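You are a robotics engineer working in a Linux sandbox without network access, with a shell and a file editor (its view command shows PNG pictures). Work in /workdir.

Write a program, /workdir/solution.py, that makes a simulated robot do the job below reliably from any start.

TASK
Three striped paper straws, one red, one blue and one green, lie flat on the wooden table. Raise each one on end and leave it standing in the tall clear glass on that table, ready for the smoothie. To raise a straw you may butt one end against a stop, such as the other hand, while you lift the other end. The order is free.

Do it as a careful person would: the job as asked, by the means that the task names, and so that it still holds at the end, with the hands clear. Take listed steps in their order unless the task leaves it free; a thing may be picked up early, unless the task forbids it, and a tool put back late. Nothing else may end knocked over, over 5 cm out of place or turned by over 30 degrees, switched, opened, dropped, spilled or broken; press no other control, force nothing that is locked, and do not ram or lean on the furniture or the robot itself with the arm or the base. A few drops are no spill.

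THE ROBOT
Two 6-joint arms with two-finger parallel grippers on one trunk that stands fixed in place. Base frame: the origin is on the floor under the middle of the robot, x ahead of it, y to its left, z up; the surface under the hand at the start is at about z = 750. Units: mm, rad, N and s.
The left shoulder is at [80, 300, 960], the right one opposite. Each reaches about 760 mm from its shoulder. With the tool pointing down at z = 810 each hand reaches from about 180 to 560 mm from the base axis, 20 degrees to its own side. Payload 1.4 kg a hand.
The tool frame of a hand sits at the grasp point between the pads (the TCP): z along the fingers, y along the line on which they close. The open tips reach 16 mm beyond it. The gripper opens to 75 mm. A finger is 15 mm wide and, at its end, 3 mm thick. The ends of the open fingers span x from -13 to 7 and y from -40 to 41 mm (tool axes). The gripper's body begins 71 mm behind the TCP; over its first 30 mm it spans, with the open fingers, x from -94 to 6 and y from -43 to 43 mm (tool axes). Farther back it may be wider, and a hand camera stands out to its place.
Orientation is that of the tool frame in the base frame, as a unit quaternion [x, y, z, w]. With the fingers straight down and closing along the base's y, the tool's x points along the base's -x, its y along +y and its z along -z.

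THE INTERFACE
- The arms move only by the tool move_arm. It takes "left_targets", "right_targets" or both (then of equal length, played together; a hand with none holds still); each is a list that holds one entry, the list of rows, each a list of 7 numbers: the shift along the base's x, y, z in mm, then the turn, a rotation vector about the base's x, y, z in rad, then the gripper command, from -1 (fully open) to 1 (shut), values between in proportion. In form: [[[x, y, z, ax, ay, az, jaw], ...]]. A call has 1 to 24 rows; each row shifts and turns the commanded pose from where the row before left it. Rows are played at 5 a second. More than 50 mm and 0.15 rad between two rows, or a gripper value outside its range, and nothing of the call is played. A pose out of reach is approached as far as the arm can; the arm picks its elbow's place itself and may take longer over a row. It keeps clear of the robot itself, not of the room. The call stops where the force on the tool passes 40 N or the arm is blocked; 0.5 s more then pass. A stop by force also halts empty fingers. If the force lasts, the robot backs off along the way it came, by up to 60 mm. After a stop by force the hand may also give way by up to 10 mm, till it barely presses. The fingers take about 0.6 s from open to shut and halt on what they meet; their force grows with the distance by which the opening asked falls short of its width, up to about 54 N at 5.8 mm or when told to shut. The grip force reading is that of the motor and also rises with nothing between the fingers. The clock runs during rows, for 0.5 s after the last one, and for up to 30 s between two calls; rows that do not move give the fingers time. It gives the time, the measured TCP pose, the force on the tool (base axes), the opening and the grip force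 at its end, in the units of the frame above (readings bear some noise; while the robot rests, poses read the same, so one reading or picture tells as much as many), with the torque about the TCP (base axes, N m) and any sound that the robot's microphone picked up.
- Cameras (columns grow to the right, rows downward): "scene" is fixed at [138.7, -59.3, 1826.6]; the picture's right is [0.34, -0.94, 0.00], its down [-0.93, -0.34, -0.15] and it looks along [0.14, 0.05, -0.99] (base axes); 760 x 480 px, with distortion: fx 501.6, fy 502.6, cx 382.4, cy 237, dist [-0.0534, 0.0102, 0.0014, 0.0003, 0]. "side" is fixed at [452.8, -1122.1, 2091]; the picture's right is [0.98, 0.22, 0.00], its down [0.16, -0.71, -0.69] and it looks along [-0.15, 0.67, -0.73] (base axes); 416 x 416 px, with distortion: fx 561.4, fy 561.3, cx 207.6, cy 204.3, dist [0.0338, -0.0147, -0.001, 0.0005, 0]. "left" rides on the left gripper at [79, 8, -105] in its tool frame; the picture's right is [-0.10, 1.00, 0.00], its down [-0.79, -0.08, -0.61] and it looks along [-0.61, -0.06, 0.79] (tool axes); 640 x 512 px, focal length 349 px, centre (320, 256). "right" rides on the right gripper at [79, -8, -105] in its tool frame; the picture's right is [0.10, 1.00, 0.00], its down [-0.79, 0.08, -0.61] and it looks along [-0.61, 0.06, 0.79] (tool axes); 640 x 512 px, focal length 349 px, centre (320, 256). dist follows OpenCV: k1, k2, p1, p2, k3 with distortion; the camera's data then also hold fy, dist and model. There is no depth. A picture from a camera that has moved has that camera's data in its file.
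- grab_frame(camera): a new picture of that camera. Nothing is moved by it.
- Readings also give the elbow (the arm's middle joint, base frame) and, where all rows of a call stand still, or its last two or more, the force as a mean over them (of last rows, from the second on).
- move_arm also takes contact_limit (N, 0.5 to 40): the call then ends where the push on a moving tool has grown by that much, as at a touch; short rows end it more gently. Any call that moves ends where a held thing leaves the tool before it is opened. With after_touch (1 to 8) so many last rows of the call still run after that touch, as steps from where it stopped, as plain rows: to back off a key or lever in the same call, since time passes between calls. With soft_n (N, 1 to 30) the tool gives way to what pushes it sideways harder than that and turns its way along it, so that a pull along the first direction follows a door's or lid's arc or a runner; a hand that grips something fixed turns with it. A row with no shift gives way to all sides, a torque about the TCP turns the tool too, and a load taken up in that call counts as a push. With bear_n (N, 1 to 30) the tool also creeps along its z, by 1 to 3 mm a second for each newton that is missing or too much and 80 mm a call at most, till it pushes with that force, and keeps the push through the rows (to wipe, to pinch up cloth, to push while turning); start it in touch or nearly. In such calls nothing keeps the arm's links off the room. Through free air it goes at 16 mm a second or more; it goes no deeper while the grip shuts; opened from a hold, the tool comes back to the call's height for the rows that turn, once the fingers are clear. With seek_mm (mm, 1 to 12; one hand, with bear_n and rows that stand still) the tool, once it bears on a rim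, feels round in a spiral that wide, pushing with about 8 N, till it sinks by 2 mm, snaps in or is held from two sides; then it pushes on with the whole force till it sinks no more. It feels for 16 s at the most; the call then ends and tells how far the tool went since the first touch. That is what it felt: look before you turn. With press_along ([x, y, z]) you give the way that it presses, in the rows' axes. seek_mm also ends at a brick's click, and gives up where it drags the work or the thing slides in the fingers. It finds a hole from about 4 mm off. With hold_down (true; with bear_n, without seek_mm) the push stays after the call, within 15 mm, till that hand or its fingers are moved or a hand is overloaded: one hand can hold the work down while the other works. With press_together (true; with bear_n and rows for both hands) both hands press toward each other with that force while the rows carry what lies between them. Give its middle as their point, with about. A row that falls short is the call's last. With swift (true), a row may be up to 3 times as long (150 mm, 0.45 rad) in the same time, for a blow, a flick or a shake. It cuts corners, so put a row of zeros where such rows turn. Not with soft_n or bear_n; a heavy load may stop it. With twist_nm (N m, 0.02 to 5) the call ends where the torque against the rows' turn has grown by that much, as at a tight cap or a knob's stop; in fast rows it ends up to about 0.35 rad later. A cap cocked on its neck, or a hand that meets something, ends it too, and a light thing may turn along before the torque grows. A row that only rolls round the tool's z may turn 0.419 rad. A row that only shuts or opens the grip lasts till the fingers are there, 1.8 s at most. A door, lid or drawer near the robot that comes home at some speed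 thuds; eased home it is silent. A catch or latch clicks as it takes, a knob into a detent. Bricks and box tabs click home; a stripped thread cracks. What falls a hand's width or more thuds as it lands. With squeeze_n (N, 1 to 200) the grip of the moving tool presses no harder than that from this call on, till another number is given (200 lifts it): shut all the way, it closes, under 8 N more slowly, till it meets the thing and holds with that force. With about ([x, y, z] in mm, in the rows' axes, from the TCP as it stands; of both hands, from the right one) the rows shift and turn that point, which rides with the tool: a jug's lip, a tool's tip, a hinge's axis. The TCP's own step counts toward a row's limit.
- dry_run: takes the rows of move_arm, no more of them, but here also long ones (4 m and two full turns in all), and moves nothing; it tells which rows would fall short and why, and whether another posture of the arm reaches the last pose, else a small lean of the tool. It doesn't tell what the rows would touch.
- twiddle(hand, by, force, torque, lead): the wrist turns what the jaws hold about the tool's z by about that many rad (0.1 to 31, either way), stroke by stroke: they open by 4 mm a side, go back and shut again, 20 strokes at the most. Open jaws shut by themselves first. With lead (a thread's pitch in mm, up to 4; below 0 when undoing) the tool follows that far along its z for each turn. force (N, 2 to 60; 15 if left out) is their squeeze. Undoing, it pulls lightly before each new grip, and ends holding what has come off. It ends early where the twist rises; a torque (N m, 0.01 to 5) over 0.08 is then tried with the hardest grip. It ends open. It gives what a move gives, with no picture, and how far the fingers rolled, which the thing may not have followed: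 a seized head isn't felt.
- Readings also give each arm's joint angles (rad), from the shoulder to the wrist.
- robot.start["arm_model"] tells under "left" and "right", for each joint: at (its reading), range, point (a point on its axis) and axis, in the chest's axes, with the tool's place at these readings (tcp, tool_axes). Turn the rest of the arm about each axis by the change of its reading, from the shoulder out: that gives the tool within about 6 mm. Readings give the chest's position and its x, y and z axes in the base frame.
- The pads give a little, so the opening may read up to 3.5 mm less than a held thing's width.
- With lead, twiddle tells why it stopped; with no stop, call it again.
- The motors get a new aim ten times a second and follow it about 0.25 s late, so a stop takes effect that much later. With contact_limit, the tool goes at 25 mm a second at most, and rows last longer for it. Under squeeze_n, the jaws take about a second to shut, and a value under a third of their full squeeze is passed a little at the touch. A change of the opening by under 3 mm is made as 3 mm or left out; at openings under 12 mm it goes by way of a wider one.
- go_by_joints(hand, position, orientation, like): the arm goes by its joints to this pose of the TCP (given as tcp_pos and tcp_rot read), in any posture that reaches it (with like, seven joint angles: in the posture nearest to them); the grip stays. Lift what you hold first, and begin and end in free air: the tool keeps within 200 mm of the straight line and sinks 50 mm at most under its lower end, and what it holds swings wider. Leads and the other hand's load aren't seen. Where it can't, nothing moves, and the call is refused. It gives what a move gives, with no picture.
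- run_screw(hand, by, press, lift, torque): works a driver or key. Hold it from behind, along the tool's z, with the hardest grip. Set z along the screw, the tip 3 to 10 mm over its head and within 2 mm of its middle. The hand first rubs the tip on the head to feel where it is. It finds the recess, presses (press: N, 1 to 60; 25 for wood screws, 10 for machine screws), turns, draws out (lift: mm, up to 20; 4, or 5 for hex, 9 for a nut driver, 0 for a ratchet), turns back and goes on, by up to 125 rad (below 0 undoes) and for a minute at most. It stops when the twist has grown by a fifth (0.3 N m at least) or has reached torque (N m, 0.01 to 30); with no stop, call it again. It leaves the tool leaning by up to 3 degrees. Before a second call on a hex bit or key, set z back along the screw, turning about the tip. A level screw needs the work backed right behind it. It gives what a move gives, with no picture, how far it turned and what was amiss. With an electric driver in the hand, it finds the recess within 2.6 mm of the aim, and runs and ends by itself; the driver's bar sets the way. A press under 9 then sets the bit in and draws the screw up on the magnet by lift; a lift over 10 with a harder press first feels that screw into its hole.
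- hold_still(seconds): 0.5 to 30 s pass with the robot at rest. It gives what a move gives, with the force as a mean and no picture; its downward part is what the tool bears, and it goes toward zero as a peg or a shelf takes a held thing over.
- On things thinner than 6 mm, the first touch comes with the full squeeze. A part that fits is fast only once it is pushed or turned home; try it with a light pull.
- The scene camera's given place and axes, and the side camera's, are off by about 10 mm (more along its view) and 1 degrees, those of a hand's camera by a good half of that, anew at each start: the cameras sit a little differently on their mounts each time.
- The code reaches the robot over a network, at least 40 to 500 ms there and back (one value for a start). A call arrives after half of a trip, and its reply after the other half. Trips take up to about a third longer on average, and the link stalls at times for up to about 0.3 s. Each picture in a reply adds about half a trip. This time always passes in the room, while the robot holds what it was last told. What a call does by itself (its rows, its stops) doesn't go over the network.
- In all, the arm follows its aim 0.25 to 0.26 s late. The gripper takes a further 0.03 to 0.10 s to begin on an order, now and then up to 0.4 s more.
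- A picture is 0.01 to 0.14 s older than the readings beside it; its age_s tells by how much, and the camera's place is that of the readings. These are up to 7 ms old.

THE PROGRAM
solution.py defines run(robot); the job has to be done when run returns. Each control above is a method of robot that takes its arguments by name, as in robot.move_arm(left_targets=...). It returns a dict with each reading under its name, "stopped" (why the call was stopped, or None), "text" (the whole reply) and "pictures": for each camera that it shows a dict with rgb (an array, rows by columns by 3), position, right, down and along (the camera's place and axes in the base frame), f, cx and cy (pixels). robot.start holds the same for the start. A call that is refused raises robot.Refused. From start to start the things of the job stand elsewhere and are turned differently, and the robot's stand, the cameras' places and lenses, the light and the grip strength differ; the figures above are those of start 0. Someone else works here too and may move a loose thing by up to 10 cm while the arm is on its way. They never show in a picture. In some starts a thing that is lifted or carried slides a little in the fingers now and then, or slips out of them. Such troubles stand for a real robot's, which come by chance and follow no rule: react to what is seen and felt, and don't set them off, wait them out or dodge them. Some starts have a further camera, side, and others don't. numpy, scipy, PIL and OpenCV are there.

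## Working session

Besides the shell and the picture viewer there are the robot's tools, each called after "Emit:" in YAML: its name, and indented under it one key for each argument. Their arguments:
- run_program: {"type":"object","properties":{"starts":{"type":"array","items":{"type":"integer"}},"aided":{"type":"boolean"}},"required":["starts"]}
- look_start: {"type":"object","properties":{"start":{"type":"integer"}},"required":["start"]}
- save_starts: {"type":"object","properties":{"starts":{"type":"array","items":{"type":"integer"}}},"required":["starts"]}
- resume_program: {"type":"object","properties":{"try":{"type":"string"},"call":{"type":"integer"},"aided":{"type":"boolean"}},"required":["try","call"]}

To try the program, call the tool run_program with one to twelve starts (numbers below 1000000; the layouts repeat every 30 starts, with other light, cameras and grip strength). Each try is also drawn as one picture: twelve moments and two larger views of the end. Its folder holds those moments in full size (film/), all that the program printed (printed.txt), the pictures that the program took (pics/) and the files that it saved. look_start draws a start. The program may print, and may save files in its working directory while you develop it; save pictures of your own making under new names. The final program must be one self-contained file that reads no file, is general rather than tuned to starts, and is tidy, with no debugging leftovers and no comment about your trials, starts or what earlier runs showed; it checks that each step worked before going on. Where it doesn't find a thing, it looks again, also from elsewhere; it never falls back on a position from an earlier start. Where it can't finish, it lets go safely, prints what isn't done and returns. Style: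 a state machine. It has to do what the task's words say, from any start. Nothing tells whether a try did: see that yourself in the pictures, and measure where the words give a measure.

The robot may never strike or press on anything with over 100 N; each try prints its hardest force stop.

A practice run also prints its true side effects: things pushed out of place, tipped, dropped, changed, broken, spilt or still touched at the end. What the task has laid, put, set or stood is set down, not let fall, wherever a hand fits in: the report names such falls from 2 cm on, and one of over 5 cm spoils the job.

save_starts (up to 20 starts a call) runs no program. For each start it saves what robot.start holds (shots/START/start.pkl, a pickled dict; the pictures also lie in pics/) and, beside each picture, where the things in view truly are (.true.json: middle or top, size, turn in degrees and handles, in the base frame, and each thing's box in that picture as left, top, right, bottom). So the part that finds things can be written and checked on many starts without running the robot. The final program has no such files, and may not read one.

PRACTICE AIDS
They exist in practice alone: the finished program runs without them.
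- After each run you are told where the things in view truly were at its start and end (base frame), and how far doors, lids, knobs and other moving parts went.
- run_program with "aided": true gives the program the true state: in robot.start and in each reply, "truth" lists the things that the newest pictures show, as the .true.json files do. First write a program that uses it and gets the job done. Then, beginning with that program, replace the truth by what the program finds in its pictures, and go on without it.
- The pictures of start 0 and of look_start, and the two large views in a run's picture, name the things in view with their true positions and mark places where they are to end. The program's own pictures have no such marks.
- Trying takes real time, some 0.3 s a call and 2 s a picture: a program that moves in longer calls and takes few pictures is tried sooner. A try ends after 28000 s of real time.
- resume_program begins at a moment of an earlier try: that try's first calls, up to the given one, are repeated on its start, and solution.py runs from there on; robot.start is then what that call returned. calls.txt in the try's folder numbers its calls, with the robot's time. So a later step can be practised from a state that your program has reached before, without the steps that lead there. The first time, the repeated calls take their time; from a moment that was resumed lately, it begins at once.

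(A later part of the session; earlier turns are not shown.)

Emit:
run_program:
  starts: [1]

```text
start 1: the program ran to its end; ended at 320 s after 206 calls; force stops 0; side effects: none; picture: runs/006_start1/film.png
truly, at the start (base frame, mm): paper straw middle [448.0, -188.0, 753.0], turned 79.0 degrees; tall glass middle [490.0, -32.0, 825.0], turned -1.0 degrees; paper straw middle [385.0, 236.0, 753.0], turned -149.0 degrees; paper straw middle [332.0, -56.0, 753.0], turned -142.0 degrees; banana middle [717.0, 300.0, 769.0], turned 90.0 degrees
truly, at the end (base frame, mm): paper straw middle [494.0, -12.0, 862.0], turned -74.0 degrees; tall glass middle [490.0, -32.0, 825.0], turned -1.0 degrees; paper straw middle [501.0, -50.0, 862.0], turned 160.0 degrees; paper straw middle [507.0, -37.0, 861.0], turned 2.0 degrees
 ring [495. -17. 900.] 0.046
   ring [495. -17. 900.] 0.106
   descent [-20. -18.   0.] cost 2.1/6.4 watch [-191.1 -227.7  267.7] x [ 0.6 -0.8  0.1]
   held n6 pinch [ 2.   0.  13.5] way [-0.7  0.3] first -14.5 gap 4.8
[275] LOWER
   standing? blue n22 top [ 29.2 -21.   56.1] cross [ 20.  -16.6   0. ] foot [  -2.4   -6.  -136. ] seen [  50.7 -132.3]
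   standing? red n24 top [ 7.2 43.6 51.7] cross [ 9.1 35.4  0. ] foot [  14.    13.9 -136. ] seen [  46.3 -154.9]
   upright n18 m0.34 tip [-18.5  17.5  56.1] lean [-3.3 -2.6] rise -9.6 rim [508.3 -20.6] d[13.3 -3.6] seen [489.3 -29.7 911.9] over 26.4 way [2.5 2.8]
   descent [-10.  18.   0.] cost 1.5
   upright n18 m0.17 tip [12.3  6.7 14.9] lean [0.2 1.2] rise -3.5 rim [500.9 -29. ] d[-7.4 -8.4] seen [489.1 -30.1 912.3] over 26.4 way [1.3 2.8]
      miss -14.0 [7.6 5.1 0.9 7.6 5.1 0.9]
   upright n18 m0.21 tip [ 4.3 -1.2 14.4] lean [0.3 1.3] rise -3.2 rim [500.4 -30.5] d[-0.6 -1.5] seen [489.  -30.2 912.6] over 26.4 way [0.6 2.7]
      miss -14.0 [-0.5 -2.7  0.4 -0.5 -2.7  0.4]
   upright n18 m0.18 tip [  5.5  -0.3 -33.9] lean [1.2 0.7] rise -3.1 rim [500.1 -31.3] d[-0.3 -0.8] seen [489.1 -30.2 912.3] over 26.3 way [0.2 2.6]
      miss 35.0 [ 0.8 -1.8  1.1  0.8 -1.6  1.1]
   upright n18 m0.44 tip [   7.3    8.8 -108.2] lean [4.6 2.2] rise 27.6 rim [489.3 -43.4] d[-10.8 -12.1] seen [488.7 -30.6 912.8] over 2.4 way [-2.   1.1]
      miss 85.0 [  2.6   7.3 -23.2   5.4   9.3 -23.5]
   upright n18 m0.23 tip [  3.8  -0.3 -83.6] lean [2.3 0.3] rise -21.8 rim [492.6 -39.4] d[3.4 4. ] seen [488.8 -30.5 912.8] over 2.5 way [-1.8  1.4]
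      miss 85.0 [-0.9 -1.8  1.4 -1.5 -2.7  1.4]
   upright n19 m0.39 tip [   5.1    1.4 -103.6] lean [4.1 1.5] rise -19.7 rim [492.  -40.4] d[-0.6 -1. ] seen [488.9 -30.3 912.6] over 18.0 way [-1.9  1.2]
      miss 120.0 [ 0.4 -0.1 16.4  0.9  0.4 16.4]
   upright n18 m0.51 tip [   0.6   -0.6 -137.2] lean [3.9 0.3] rise -12.4 rim [497.6 -34.5] d[5.5 5.9] seen [488.8 -30.5 912.9] over 18.2 way [-1.   1.5]
[292] RELEASE
[295] CHECK
   standing? red n25 top [10.  47.4 48. ] cross [11.5 39.2  0. ] foot [  15.5   16.  -136. ] seen [  42.7 -166.9]
   standing? green n21 top [38.8  1.5 53.5] cross [29.7  0.4  0. ] foot [   6.5   -2.5 -136. ] seen [  48.1 -144. ]
   standing? blue n22 top [ 28.4 -20.   56.8] cross [ 19.8 -16.3   0. ] foot [  -0.7   -7.4 -136. ] seen [  51.4 -132.2]
   in the glass: ['blue', 'red', 'green']
[310] SURVEY
   ring [495. -17. 900.] 0.104
All straws stand in the glass.
```

View /workdir/runs/006_start1/film.png

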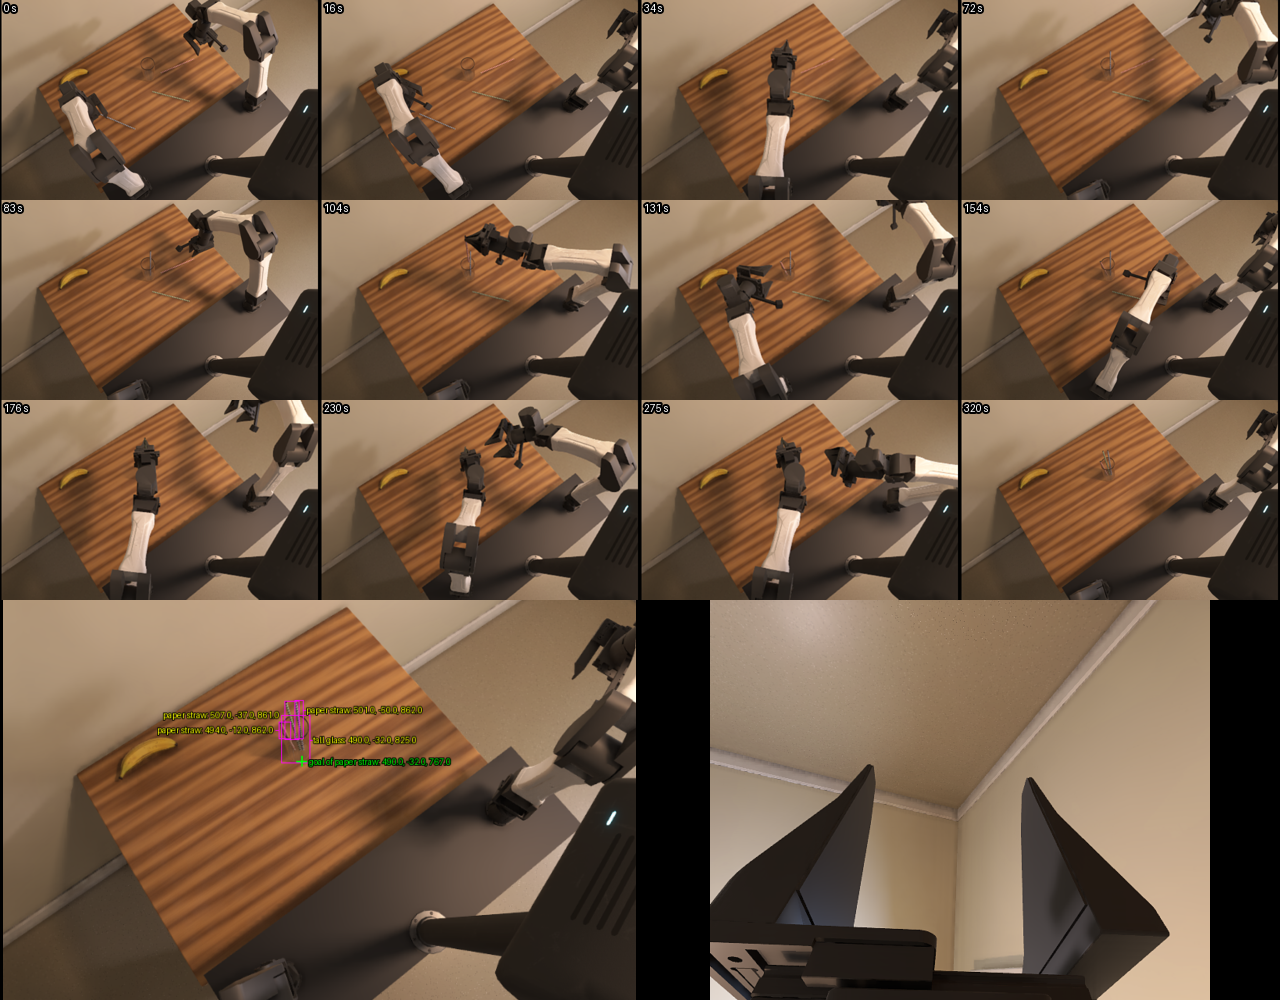

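```bash
cd /workdir; cut -c1-230 runs/006_start1/printed.txt | head -130
```

```text
   ring [516.  -42.5 900. ] 0.114
[0] SURVEY
   ring [516.  -42.5 900. ] 0.120
   lying [ 456.7 -297.   753. ] [ 496.8 -104.1  753. ] n22 c0.78 False False
   lying [332.4 173.  753. ] [501.8 273.6 753. ] n22 c0.85 False False
   lying [ 284.8 -126.8  753. ] [440.2  -5.8 753. ] n22 c0.85 False False
[9] CHOOSE
   plan left at [484.6 263.4 753. ] way [-0.9 -0.5 -0. ] pitch 0 tilt 0 over 20.0 relay False cost 0.0
[9] APPROACH
   seen blue n9 m0.14 moved [-41.9  14.1   1.8] slide 0.0/-28.2 slope 3.1 yaw 1.1 z 754.8
   ring [516.  -42.5 900. ] 0.120
   seen blue n11 m0.12 moved [ 4.2 -0.1 -1.6] slide 0.0/3.6 slope 2.6 yaw -0.0 z 753.2
   ring [474.  -27.5 900. ] 0.120
   seen blue n10 m0.15 moved [ 1.7 -0.5 -0.3] slide 0.0/1.2 slope 2.7 yaw -0.0 z 752.9
[20] GRASP
   touch miss [-1.9  0.4 -0.3] F [-4.7, 0.2, 5.3]
   closed 4.8 F 12.5
   held n9 pinch [ 2.  -0.9 12.2] way [-0.7 -1.6] first 13.0 gap 4.8
[28] CARRY
   ring [474.  -27.5 900. ] 0.120
   descent [-40. -54.   0.] cost 0.1/0.2 watch [-165.1 -138.5  194. ] x [-0.8  0.6  0.1]
   held n7 pinch [ 2.   0.  13.3] way [-0.8 -1.5] first -4.3 gap 4.8
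[41] LOWER
   upright n17 m0.10 tip [-30.5  12.2  46. ] lean [-2.8  0.4] rise -14.2 rim [503.5 -34. ] d[29.5 -6.5] seen [485.9 -30.9 905.5] over 20.0 way [1.  1.6]
   descent [-40. -54.   0.] cost 0.1
   upright n17 m0.07 tip [-14.2   8.6  51.7] lean [-0.6 -0.1] rise -14.4 rim [505.  -32.5] d[1.5 1.5] seen [486.  -31.  905.4] over 20.0 way [1.  1.7]
   upright n18 m0.11 tip [ 4.5 -3.9 14.8] lean [-0.1 -0.1] rise -14.7 rim [504.1 -32.7] d[-0.9 -0.2] seen [485.9 -31.  905.5] over 20.0 way [1.  1.6]
      miss -14.0 [1.6 0.2 0.8 1.6 0.2 0.8]
   upright n18 m0.13 tip [  5.   -5.3 -35.2] lean [ 0.9 -0.6] rise -14.3 rim [502.3 -33.4] d[-1.8 -0.6] seen [485.8 -31.2 905.7] over 20.0 way [1.  1.6]
      miss 35.0 [ 2.  -1.2 -0.2  2.2 -1.  -0.2]
   upright n18 m0.22 tip [  5.9  -1.2 -84.4] lean [ 2.7 -1.5] rise -12.4 rim [497.3 -36.8] d[-5.  -3.4] seen [485.7 -31.2 905.7] over 20.0 way [0.3 1.4]
      miss 85.0 [3.  2.8 0.6 4.5 4.  0.6]
   upright n10 m0.15 tip [  14.3    0.1 -119.6] lean [ 3.6 -2.5] rise 3.1 rim [482.8 -44.2] d[-14.5  -7.4] seen [485.5 -31.3 905.9] over 19.9 way [-1.   0.9]
      miss 120.0 [11.4  4.1  0.4 14.   5.8  0.4]
   upright n17 m0.28 tip [  -8.6  -10.3 -119.7] lean [ 1.4 -3.9] rise -15.4 rim [497. -36.] d[14.2  8.2] seen [485.5 -31.3 905.9] over 19.9 way [-0.2  1.2]
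      miss 120.0 [-11.6  -6.2   0.3 -13.7  -7.5   0.2]
   upright n18 m0.28 tip [   2.6   -5.4 -120.1] lean [ 2.3 -3.2] rise -13.2 rim [497.5 -34.7] d[0.5 1.2] seen [485.5 -31.4 906. ] over 19.9 way [-0.1  1.2]
      miss 120.0 [-0.4 -1.4 -0.1 -0.6 -1.3 -0. ]
   upright n18 m0.19 tip [  -1.7   -4.8 -137.3] lean [ 2.8 -4.2] rise -17.9 rim [501.2 -33.1] d[3.8 1.7] seen [485.6 -31.4 906. ] over 19.9 way [0.5 1.5]
[56] RELEASE
[59] CHECK
   standing? blue n22 top [ 17.3 -28.6  58.9] cross [ 12.3 -21.6   0. ] foot [   0.7   -5.4 -136. ] seen [  53.5 -130.6]
   in the glass: ['blue']
[68] SURVEY
   ring [474.  -27.5 900. ] 0.114
   lying [ 414.9 -282.9  753. ] [454.8 -90.  753. ] n22 c0.77 False False
   lying [ 243.  -112.6  753. ] [398.4   8.5 753. ] n22 c0.84 False False
[74] CHOOSE
   plan right at [ 418.9 -263.3  753. ] way [0.2 1.  0. ] pitch 0 tilt 0 over 20.0 relay False cost 0.6
[74] APPROACH
   seen red n12 m0.12 moved [14.1  2.5  1. ] slide 0.0/-5.1 slope 0.6 yaw 0.9 z 754.0
   ring [475.5 -27.5 900. ] 0.102
   seen red n10 m0.07 moved [-0.7 -2.9  0. ] slide 0.0/3.0 slope 0.5 yaw -0.2 z 754.0
   ring [489. -26. 900.] 0.107
   seen red n10 m0.11 moved [-0.7  0.  -0.4] slide 0.0/0.1 slope 0.4 yaw -0.1 z 753.6
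[85] GRASP
   touch miss [ 0.5 -0.3 -0.6] F [-1.1, 1.1, 3.9]
   closed 4.8 F 11.9
   held n6 pinch [ 2.  -0.5 11.9] way [-0.   0.4] first -15.1 gap 4.8
[92] CARRY
   ring [489. -26. 900.] 0.109
   descent [30. 54.  0.] cost 0.5/0.9 watch [-165.1  138.5  194. ] x [-0.8 -0.6  0.1]
   held n6 pinch [ 2.  -0.2 12.2] way [0.2 0.8] first -14.2 gap 4.8
[111] LOWER
   upright n25 m0.41 tip [-15.8  -1.3   1.8] lean [3.5 0.4] rise 56.9 rim [475.7 -30.6] d[-13.3  -4.6] seen [484.8 -31.  888.9] over -33.2 way [ 1.3 -3.4]
   descent [40. 54.  0.] cost 0.5
   upright n16 m0.12 tip [-12.3  -3.8  58.5] lean [ 1.1 -0.9] rise -49.0 rim [473.2 -30.6] d[-2.5  0. ] seen [484.8 -30.8 889.1] over -18.4 way [ 2.5 -3.4]
   upright n19 m0.12 tip [ 2.   2.9 19. ] lean [ 0.2 -0.6] rise -33.6 rim [473.  -27.6] d[-0.2  3. ] seen [485.  -30.7 889.1] over -15.3 way [ 3.  -3.5]
      miss -14.0 [-0.9 -1.2  5.  -0.9 -1.2  5. ]
   upright n19 m0.12 tip [  1.3   4.1 -34.6] lean [0.8 0.9] rise -30.5 rim [475.2 -27.5] d[2.2 0.1] seen [484.9 -30.6 889.2] over -15.3 way [ 3.2 -3.5]
      miss 35.0 [-1.7  0.1  0.4 -1.6  0.   0.4]
   upright n19 m0.27 tip [ -0.4   5.7 -85. ] lean [2.5 1.7] rise -27.8 rim [475.5 -25.9] d[0.3 1.5] seen [484.9 -30.5 889.2] over -15.3 way [ 4.  -3.6]
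      miss 85.0 [-3.4  1.7  0.  -2.2  0.7  0. ]
   upright n18 m0.19 tip [   1.3    5.2 -120.9] lean [2.5 2.9] rise -26.7 rim [476.9 -26.3] d[ 1.4 -0.4] seen [485.3 -30.8 888.8] over -15.3 way [ 4.6 -3.7]
      miss 120.0 [-1.6  1.1 -0.9 -1.4  0.4 -0.9]
   upright n18 m0.29 tip [   1.3    5.  -137.2] lean [2.7 3.7] rise -28.9 rim [478.7 -27.1] d[ 1.8 -0.8] seen [485.  -30.5 889.1] over -15.3 way [ 4.6 -3.6]
[121] RELEASE
[125] CHECK
   standing? red n23 top [ 8.  30.2 64.9] cross [ 6.1 22.6  0. ] foot [   2.1    6.6 -136. ] seen [  59.4 -134.1]
   standing? blue n22 top [ 24.1 -35.6  53.8] cross [ 14.6 -27.4   0. ] foot [  -9.7   -6.6 -136. ] seen [  48.4 -132.7]
   in the glass: ['blue', 'red']
[134] SURVEY
   ring [487.5 -26.  900. ] 0.105
   lying [ 257.  -110.1  753. ] [412.5  10.9 753. ] n22 c0.84 False False
[142] CHOOSE
   plan left at [272.8 -97.8 753. ] way [0.8 0.6 0. ] pitch 0 tilt 0 over 20.0 relay False cost 2.0
[142] APPROACH
   seen green n12 m0.13 moved [5.9 7.9 3. ] slide 0.0/-9.6 slope 0.8 yaw 0.7 z 756.0
   ring [487.5 -26.  900. ] 0.106
   seen green n10 m0.17 moved [ 0.3 -3.1 -0.2] slide 0.0/1.7 slope 0.8 yaw 0.2 z 755.9
   ring [493.5 -18.5 900. ] 0.105
   seen green n10 m0.17 moved [ 0.6 -2.1  0.7] slide 0.0/0.8 slope 1.1 yaw -0.2 z 756.6
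[158] GRASP
   touch miss [-0.  -1.  -0.9] F [-0.1, 1.0, 3.6]
   closed 4.8 F 12.7
   held n10 pinch [ 2.   1.1 12.2] way [-0.6 -1. ] first 20.1 gap 4.8
[165] CARRY
   ring [493.5 -18.5 900. ] 0.105
   descent [-30. -72.   0.] cost 1.5/1.8 watch [-107.8 -186.6  194. ] x [-0.9  0.3  0.1]
   held n6 pinch [ 2.   0.2 13.7] way [-0.8 -0.6] first -14.7 gap 4.8
[180] LOWER
   standing? blue n21 top [ 16.2 -28.6  59.4] cross [ 11.3 -21.4   0. ] foot [   0.2   -4.7 -136. ] seen [  54.  -130.1]
   standing? red n23 top [ 3.4 42.3 54.6] cross [ 6.  32.9  0. ] foot [  12.4    9.5 -136. ] seen [  49.2 -142.7]
   upright n16 m0.27 tip [-18.9  13.3  47.5] lean [-3.2  0.1] rise -16.4 rim [506.  -31.4] d[ 12.5 -12.9] seen [488.1 -32.2 904.3] over 22.1 way [0.7 2.6]
   descent [-30. -90.   0.] cost 2.2
   upright n18 m0.43 tip [ 0.9 -2.9 15.7] lean [0.  0.2] rise -14.0 rim [505.3 -32.2] d[-0.7 -0.8] seen [487.9 -32.5 904.4] over 22.1 way [0.5 2.5]
      miss -14.0 [0.9 2.1 1.7 0.9 2.1 1.7]
   upright n20 m0.31 tip [  3.4  -4.9 -32. ] lean [ 0.1 -0.7] rise -14.4 rim [502.2 -33.8] d[-3.1 -1.6] seen [488.1 -32.4 904.4] over 23.7 way [0.5 2.5]
      miss 35.0 [3.4 0.1 3.  3.4 0.4 3. ]
lower: the held straw is not in view
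[187] RECOVER
[199] CARRY
   ring [378. 103. 900.] 0.040
   ring [495. -17. 900.] 0.103
   descent [-20.   0.   0.] cost 2.4/4.3 watch [-186.6 -107.8  194. ] x [-0.7  0.7  0.1]
   held n6 pinch [ 2.   0.  13.2] way [-0.8 -0.3] first -14.7 gap 4.8
[221] LOWER
   standing? blue n13 top [  1.5 -23.5  -9.2] cross [  2.1 -24.7   0. ] foot [  -5.7   -7.1 -136. ] seen [ -14.6 -119.9]
   standing? red n25 top [ -4.9  38.7 105.7] cross [ 1.7 24.2  0. ] foot [  10.2    5.5 -136. ] seen [ 100.3 -127.5]
   standing? red n23 top [-0.9 40.3 93.5] cross [ 4.6 27.   0. ] foot [  12.6    7.6 -136. ] seen [  88.1 -122.1]
   standing? red n20 top [ 1.6 36.9 66.9] cross [ 5. 27.  0.] foot [  11.8    6.8 -136. ] seen [  61.5 -122.3]
   upright n16 m0.13 tip [-25.5  19.7  54.8] lean [0.5 1.4] rise -7.3 rim [502.3 -33.6] d[  7.3 -16.6] seen [485.5 -29.9 906.3] over 23.9 way [-0.5  2.4]
   descent [-20. -18.   0.] cost 2.0
   upright n18 m0.08 tip [ 4.4 -2.5 12.9] lean [-0.  -0.3] rise -7.3 rim [502.9 -32.4] d[0.7 1.2] seen [485.5 -29.9 906.4] over 23.9 way [-0.5  2.4]
      miss -14.0 [-0.4 -1.  -1.1 -0.4 -1.  -1.1]
   upright n18 m0.14 tip [  7.5  -2.  -34.7] lean [ 0.9 -0.3] rise -8.1 rim [501.5 -32.5] d[-1.5 -0.1] seen [485.4 -29.9 906.5] over 23.9 way [-0.5  2.4]
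      miss 35.0 [ 2.7 -0.5  0.3  2.6 -0.4  0.3]
   upright n18 m0.19 tip [  5.6   0.7 -86.2] lean [ 3.7 -1.1] rise -5.2 rim [497.5 -33.7] d[-4.  -1.2] seen [485.3 -30.1 906.6] over 23.8 way [-1.   1.9]
      miss 85.0 [ 0.8  2.3 -1.2  2.2  2.  -1.3]
   upright n13 m0.30 tip [ 12.7   0.5 -91.6] lean [ 4.9 -0.6] rise -62.4 rim [490.  -37.1] d[-7.5 -3.4] seen [485.3 -30.1 906.5] over 51.9 way [-2.   0.9]
```

```bash
cd /workdir && wc -l src/*.py && cat build.sh && cat src/p0_head.py src/p1_kin.py
```

```text
  111 src/p0_head.py
  165 src/p1_kin.py
  370 src/p2_vision.py
  268 src/p3_plan.py
  136 src/p4_arms.py
  503 src/p5_job.py
 1553 total
#!/bin/bash
# usage: build.sh [final]
cd /workdir
if [ "$1" = final ]; then cat src/p*.py | grep -v '# DEV$' > solution.py; else cat src/p*.py > solution.py; fi
python3 -m py_compile solution.py && wc -l solution.py
"""Stand three paper straws in a tall glass.

The scene camera finds the straws and the glass. One hand pinches a straw near an end, guided by its own
camera, and turns it upright. The other hand's camera watches the straw and the rim while the straw is
lowered to the bottom of the glass. Units are mm and rad, in the base frame unless a name says otherwise.
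"""
from dataclasses import dataclass, replace
from enum import Enum, auto
from itertools import product

import cv2
import numpy as np
from scipy import ndimage
from scipy.optimize import least_squares
from scipy.sparse.csgraph import dijkstra
from scipy.spatial.transform import Rotation

UP = np.array([0.0, 0.0, 1.0])
SIDE = {"left": 1.0, "right": -1.0}
OTHER = {"left": "right", "right": "left"}
COLOURS = ("red", "green", "blue")

TABLE_Z = 750.0
TABLE_MIDDLE, TABLE_REACH = np.array([515.0, 0.0, TABLE_Z]), (425.0, 560.0)
STRAW_LENGTH, STRAW_RADIUS = 197.0, 3.0
STRIPE_PITCH, STRIPE_COUNT = 8.86, 22
GLASS_HEIGHT, GLASS_DEPTH, GLASS_RADIUS, RIM_RADIUS = 150.0, 136.0, 32.0, 30.5
RIM_Z = TABLE_Z + GLASS_HEIGHT


def unit(v):
    v = np.asarray(v, float)
    return v / np.linalg.norm(v, axis=-1, keepdims=True)


def level(v):
    """The horizontal part of v."""
    return np.asarray(v, float) * [1.0, 1.0, 0.0]


def heading(angle):
    angle = np.asarray(angle, float)
    return np.stack([np.cos(angle), np.sin(angle), np.zeros(angle.shape)], -1)


def turn(vector):
    return Rotation.from_rotvec(vector).as_matrix()


def turn_between(a, b):
    """The rotation vector of the least turn that takes unit vector a to unit vector b."""
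    axis = np.cross(a, b)
    sine = np.linalg.norm(axis)
    return axis * np.arctan2(sine, a @ b) / max(sine, 1e-9)


def rotvec(matrix):
    return Rotation.from_matrix(matrix).as_rotvec()


def mesh(*ranges):
    """Every combination of the values, as flat arrays."""
    return [values.ravel() for values in np.meshgrid(*ranges, indexing="ij")]


def frame(first, third):
    """Right-handed axes, as columns, with this first axis and the third one nearest to the given."""
    first, third = np.broadcast_arrays(unit(first), third)
    third = unit(third - first * (first * third).sum(-1, keepdims=True))
    return np.stack([first, np.cross(third, first), third], -1)


def segment_distance(points, a, b):
    along = np.clip((points - a) @ (b - a) / ((b - a) @ (b - a)), 0.0, 1.0)
    return np.linalg.norm(points - a - along[..., None] * (b - a), axis=-1)


@dataclass
class Straw:
    """A straw's axis: one end and the direction from it to the other."""
    end: np.ndarray
    way: np.ndarray

    def at(self, distance):
        return self.end + np.multiply.outer(distance, self.way)

    def points(self, count):
        """Evenly spaced points from end to end; the end and the way may be arrays."""
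        return self.end[..., None, :] + self.way[..., None, :] * np.linspace(0.0, STRAW_LENGTH, count)[:, None]

    @property
    def far_end(self):
        return self.at(STRAW_LENGTH)

    @property
    def middle(self):
        return self.at(STRAW_LENGTH / 2)

    def flipped(self):
        return Straw(self.far_end, -self.way)

    def shifted(self, shift):
        return Straw(self.end + shift, self.way)

    def in_base(self, pose):
        return Straw(pose[0] + pose[1] @ self.end, pose[1] @ self.way)

    def in_tool(self, pose):
        return Straw((self.end - pose[0]) @ pose[1], self.way @ pose[1])


# ---------------------------------------------------------------- the arm and the room around it

UPPER_ARM, FOREARM, FOREARM_BEND, WRIST_LINK, HAND_LENGTH, HAND_CRANK = 264.0, 252.24, 0.2402, 74.0, 166.3, 44.0
JOINT_LOW = np.array([-2.5, -1.53, 0.42, -1.536, -1.45, -2.059])
JOINT_HIGH = np.array([2.5, 2.05, 3.05, 1.536, 1.45, 2.059])
MOUNT_LOW, MOUNT_HIGH = np.array([-110.0, -455.0, 790.0]), np.array([158.0, 455.0, 856.0])
FULL_OPENING = 75.0
FINGER_TIP = np.array([2.0, 0.0, 13.0])
CAMERA_PLACE = np.array([79.0, 0.0, -105.0])
CLUTTER_HEIGHT = 22.0

# Balls (x, y, z, radius) in the tool frame; a finger's y counts from its pad.
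FINGER_BALLS = np.array([[2, 2, 10, 6], [-2, 3, -4, 10], [-4, 6, -25, 11], [-24, 5, -27, 11], [-7, 13, -55, 15],
                         [-42, 12, -52, 15], [-80, 12, -72, 14]], float)
HAND_BALLS = np.array([[x, y, -86, 19] for x in (-12, -44, -76) for y in (-27, 27)]
                      + [[-44, 0, -120, 32], [-44, 0, -160, 36], [15, 0, -120, 12], [48, 0, -116, 12],
                         [86, 0, -113, 24]], float)
TIP_BALLS, ARM_BALLS, STRAW_BALLS = 8, 11, 12


def arm_base(hand):
    return np.array([60.0, 300.0 * SIDE[hand], 960.0])


def chain(hand, q):
    """The places of the arm's joints and the pose of its tool, for any array of joint vectors."""
    q = np.asarray(q, float)
    out, across = heading(q[..., 0]), heading(q[..., 0] + np.pi / 2)

    def way(pitch):
        return np.sin(pitch)[..., None] * out + np.cos(pitch)[..., None] * UP

    fore, pitch = q[..., 1] + q[..., 2], q[..., 1] + q[..., 2] + q[..., 3]
    shoulder = arm_base(hand) + 20.0 * out
    elbow = shoulder + UPPER_ARM * way(q[..., 1])
    wrist = elbow + FOREARM * way(fore - FOREARM_BEND)
    centre = wrist + WRIST_LINK * way(pitch)
    yaw_axis = way(pitch + np.pi / 2)
    z = np.cos(q[..., 4:5]) * way(pitch) + np.sin(q[..., 4:5]) * across
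    x = np.cos(q[..., 5:6]) * yaw_axis + np.sin(q[..., 5:6]) * np.cross(z, yaw_axis)
    return {"shoulder": shoulder, "elbow": elbow, "knuckle": elbow + 60.0 * way(fore - np.pi / 2), "wrist": wrist,
            "motor": centre - 68.0 * yaw_axis, "place": centre + HAND_LENGTH * z + HAND_CRANK * x,
            "axes": np.stack([x, np.cross(z, x), z], -1)}


def tool_pose(hand, q):
    links = chain(hand, q)
    return links["place"], links["axes"]


def joints_for(hand, place, axes):
    """The elbow-up joint vectors for an array of tool poses; NaN where a pose is out of reach."""
    x, z = axes[..., 0], axes[..., 2]
    centre = place - HAND_LENGTH * z - HAND_CRANK * x - arm_base(hand)
    swing = np.arctan2(centre[..., 1], centre[..., 0])
    out, across = heading(swing), heading(swing + np.pi / 2)
    yaw = np.arcsin(np.clip((z * across).sum(-1), -1.0, 1.0))
    pitch = (np.arctan2((z * out).sum(-1), z[..., 2]) + 0.5) % (2 * np.pi) - 0.5
    yaw_axis = np.cos(pitch)[..., None] * out - np.sin(pitch)[..., None] * UP
    roll = np.arctan2((x * np.cross(z, yaw_axis)).sum(-1), (x * yaw_axis).sum(-1))
    ahead = (centre * out).sum(-1) - 20.0 - WRIST_LINK * np.sin(pitch)
    above = centre[..., 2] - WRIST_LINK * np.cos(pitch)
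    cosine = (ahead ** 2 + above ** 2 - UPPER_ARM ** 2 - FOREARM ** 2) / (2 * UPPER_ARM * FOREARM)
    bend = np.where(np.abs(cosine) < 1.0, np.arccos(np.clip(cosine, -1.0, 1.0)), np.nan)
    lift = np.arctan2(ahead, above) - np.arctan2(FOREARM * np.sin(bend), UPPER_ARM + FOREARM * np.cos(bend))
    return np.stack([swing, lift, bend + FOREARM_BEND, pitch - lift - bend - FOREARM_BEND, yaw, roll], -1)


def joint_room(q):
    """The least distance of any joint from its limits; negative beyond them or out of reach."""
    return np.nan_to_num(np.minimum(q - JOINT_LOW, JOINT_HIGH - q), nan=-9.0).min(-1)


def tool_balls(opening):
    fingers = FINGER_BALLS + [0.0, opening / 2, 0.0, 0.0]
    return np.concatenate([np.stack([fingers, fingers * [1, -1, 1, 1]], 1).reshape(-1, 4), HAND_BALLS])


def body_balls(hand, q, opening, held=None):
    """Centres and radii of balls that cover the hand, then the arm, then the straw held (tool frame)."""
    links = chain(hand, q)

    def carried(points):
        return links["place"][..., None, :] + points @ np.swapaxes(links["axes"], -1, -2)

    def between(a, b, share):
        return links[a] + share * (links[b] - links[a])

    arm = ([links["motor"], links["wrist"]] + [between("wrist", "knuckle", s) for s in (0.25, 0.5, 0.75, 1.0)]
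           + [between("elbow", "shoulder", s) for s in (0.0, 0.25, 0.5, 0.75, 1.0)])
    balls = tool_balls(opening)
    centres = [carried(balls[:, :3]), np.stack(arm, -2)]
    radii = [balls[:, 3], [44, 44, 38, 40, 48, 48, 54, 42, 42, 42, 46]]
    if held is not None:
        centres.append(carried(held.at(np.linspace(0.0, STRAW_LENGTH, STRAW_BALLS))))
        radii.append([STRAW_RADIUS] * STRAW_BALLS)
    return np.concatenate(centres, -2), np.concatenate(radii)


@dataclass
class Room:
    """What an arm has to keep clear of."""
    rim: np.ndarray = None
    standing: tuple = ()
    wall_x: float = 750.0
    other_arm: tuple = None

    def clearance(self, hand, q, opening, held=None, at_table=False, at_glass=False):
        """The least gap of the body; the finger tips may near the table or the straw enter the glass if told."""
        centres, radii = body_balls(hand, np.nan_to_num(q), opening, held)
        index = np.arange(len(radii))
        first_arm = len(FINGER_BALLS) * 2 + len(HAND_BALLS)
        in_hand, is_straw = index < first_arm, index >= first_arm + ARM_BALLS
        is_upper_arm = (index >= first_arm + 7) & ~is_straw

        height = centres[..., 2] - TABLE_Z - CLUTTER_HEIGHT
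        gap = np.where(at_table & (index < TIP_BALLS) | (at_table | at_glass) & is_straw, np.inf, height)
        gap = np.minimum(gap, np.where(is_upper_arm, np.inf, mount_distance(centres)))
        gap = np.minimum(gap, self.wall_x - centres[..., 0])
        if self.rim is not None:
            near = self.glass_distance(centres)
            for straw in self.standing:
                near = np.minimum(near, segment_distance(centres, straw.end, straw.far_end) - STRAW_RADIUS)
            gap = np.minimum(gap, np.where(at_glass & is_straw, np.inf, near))
        if self.other_arm is not None:
            gap = np.minimum(gap, ball_distance(centres, *self.other_arm) - 15.0)
        own = ball_distance(centres, centres[..., is_upper_arm, :], radii[is_upper_arm])
        gap = np.minimum(gap, np.where(in_hand | is_straw, own, np.inf))
        return (gap - radii).min(-1)

    def glass_distance(self, points):
        side = np.linalg.norm(points[..., :2] - self.rim[:2], axis=-1) - GLASS_RADIUS
        above = points[..., 2] - self.rim[2]
        return np.hypot(np.maximum(side, 0.0), np.maximum(above, 0.0)) + np.minimum(np.maximum(side, above), 0.0)

    def hides(self, eye, points):
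        """Whether the robot's mount or the glass stands between the eye and each point."""
        rays = points[..., None, :] + unit(eye - points)[..., None, :] * np.arange(10.0, 200.0, 10.0)[:, None]
        distance = mount_distance(rays)
        if self.rim is not None:
            distance = np.minimum(distance, self.glass_distance(rays))
        return distance.min(-1) < 5.0


def mount_distance(points):
    outside = np.maximum(MOUNT_LOW - points, points - MOUNT_HIGH)
    return np.linalg.norm(np.maximum(outside, 0.0), axis=-1) + np.minimum(outside.max(-1), 0.0)


def ball_distance(points, centres, radii):
    """The distance of each point from the nearest of the balls."""
    square = ((points ** 2).sum(-1)[..., :, None] + (centres ** 2).sum(-1)[..., None, :]
              - 2 * points @ np.swapaxes(centres, -1, -2))
    return (np.sqrt(np.maximum(square, 0.0)) - radii).min(-1)


def blocked(eyes, points, centres, radii):
    """Whether a ball stands between each eye and each point."""
    rays, balls = points - eyes[..., None, :], centres - eyes[..., None, :]
    length = np.linalg.norm(rays, axis=-1, keepdims=True)
    ahead = rays / length @ np.swapaxes(balls, -1, -2)
    along = np.clip(ahead, 0.0, length)
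    return ((balls ** 2).sum(-1)[..., None, :] - 2 * along * ahead + along ** 2 < radii ** 2).any(-1)
```

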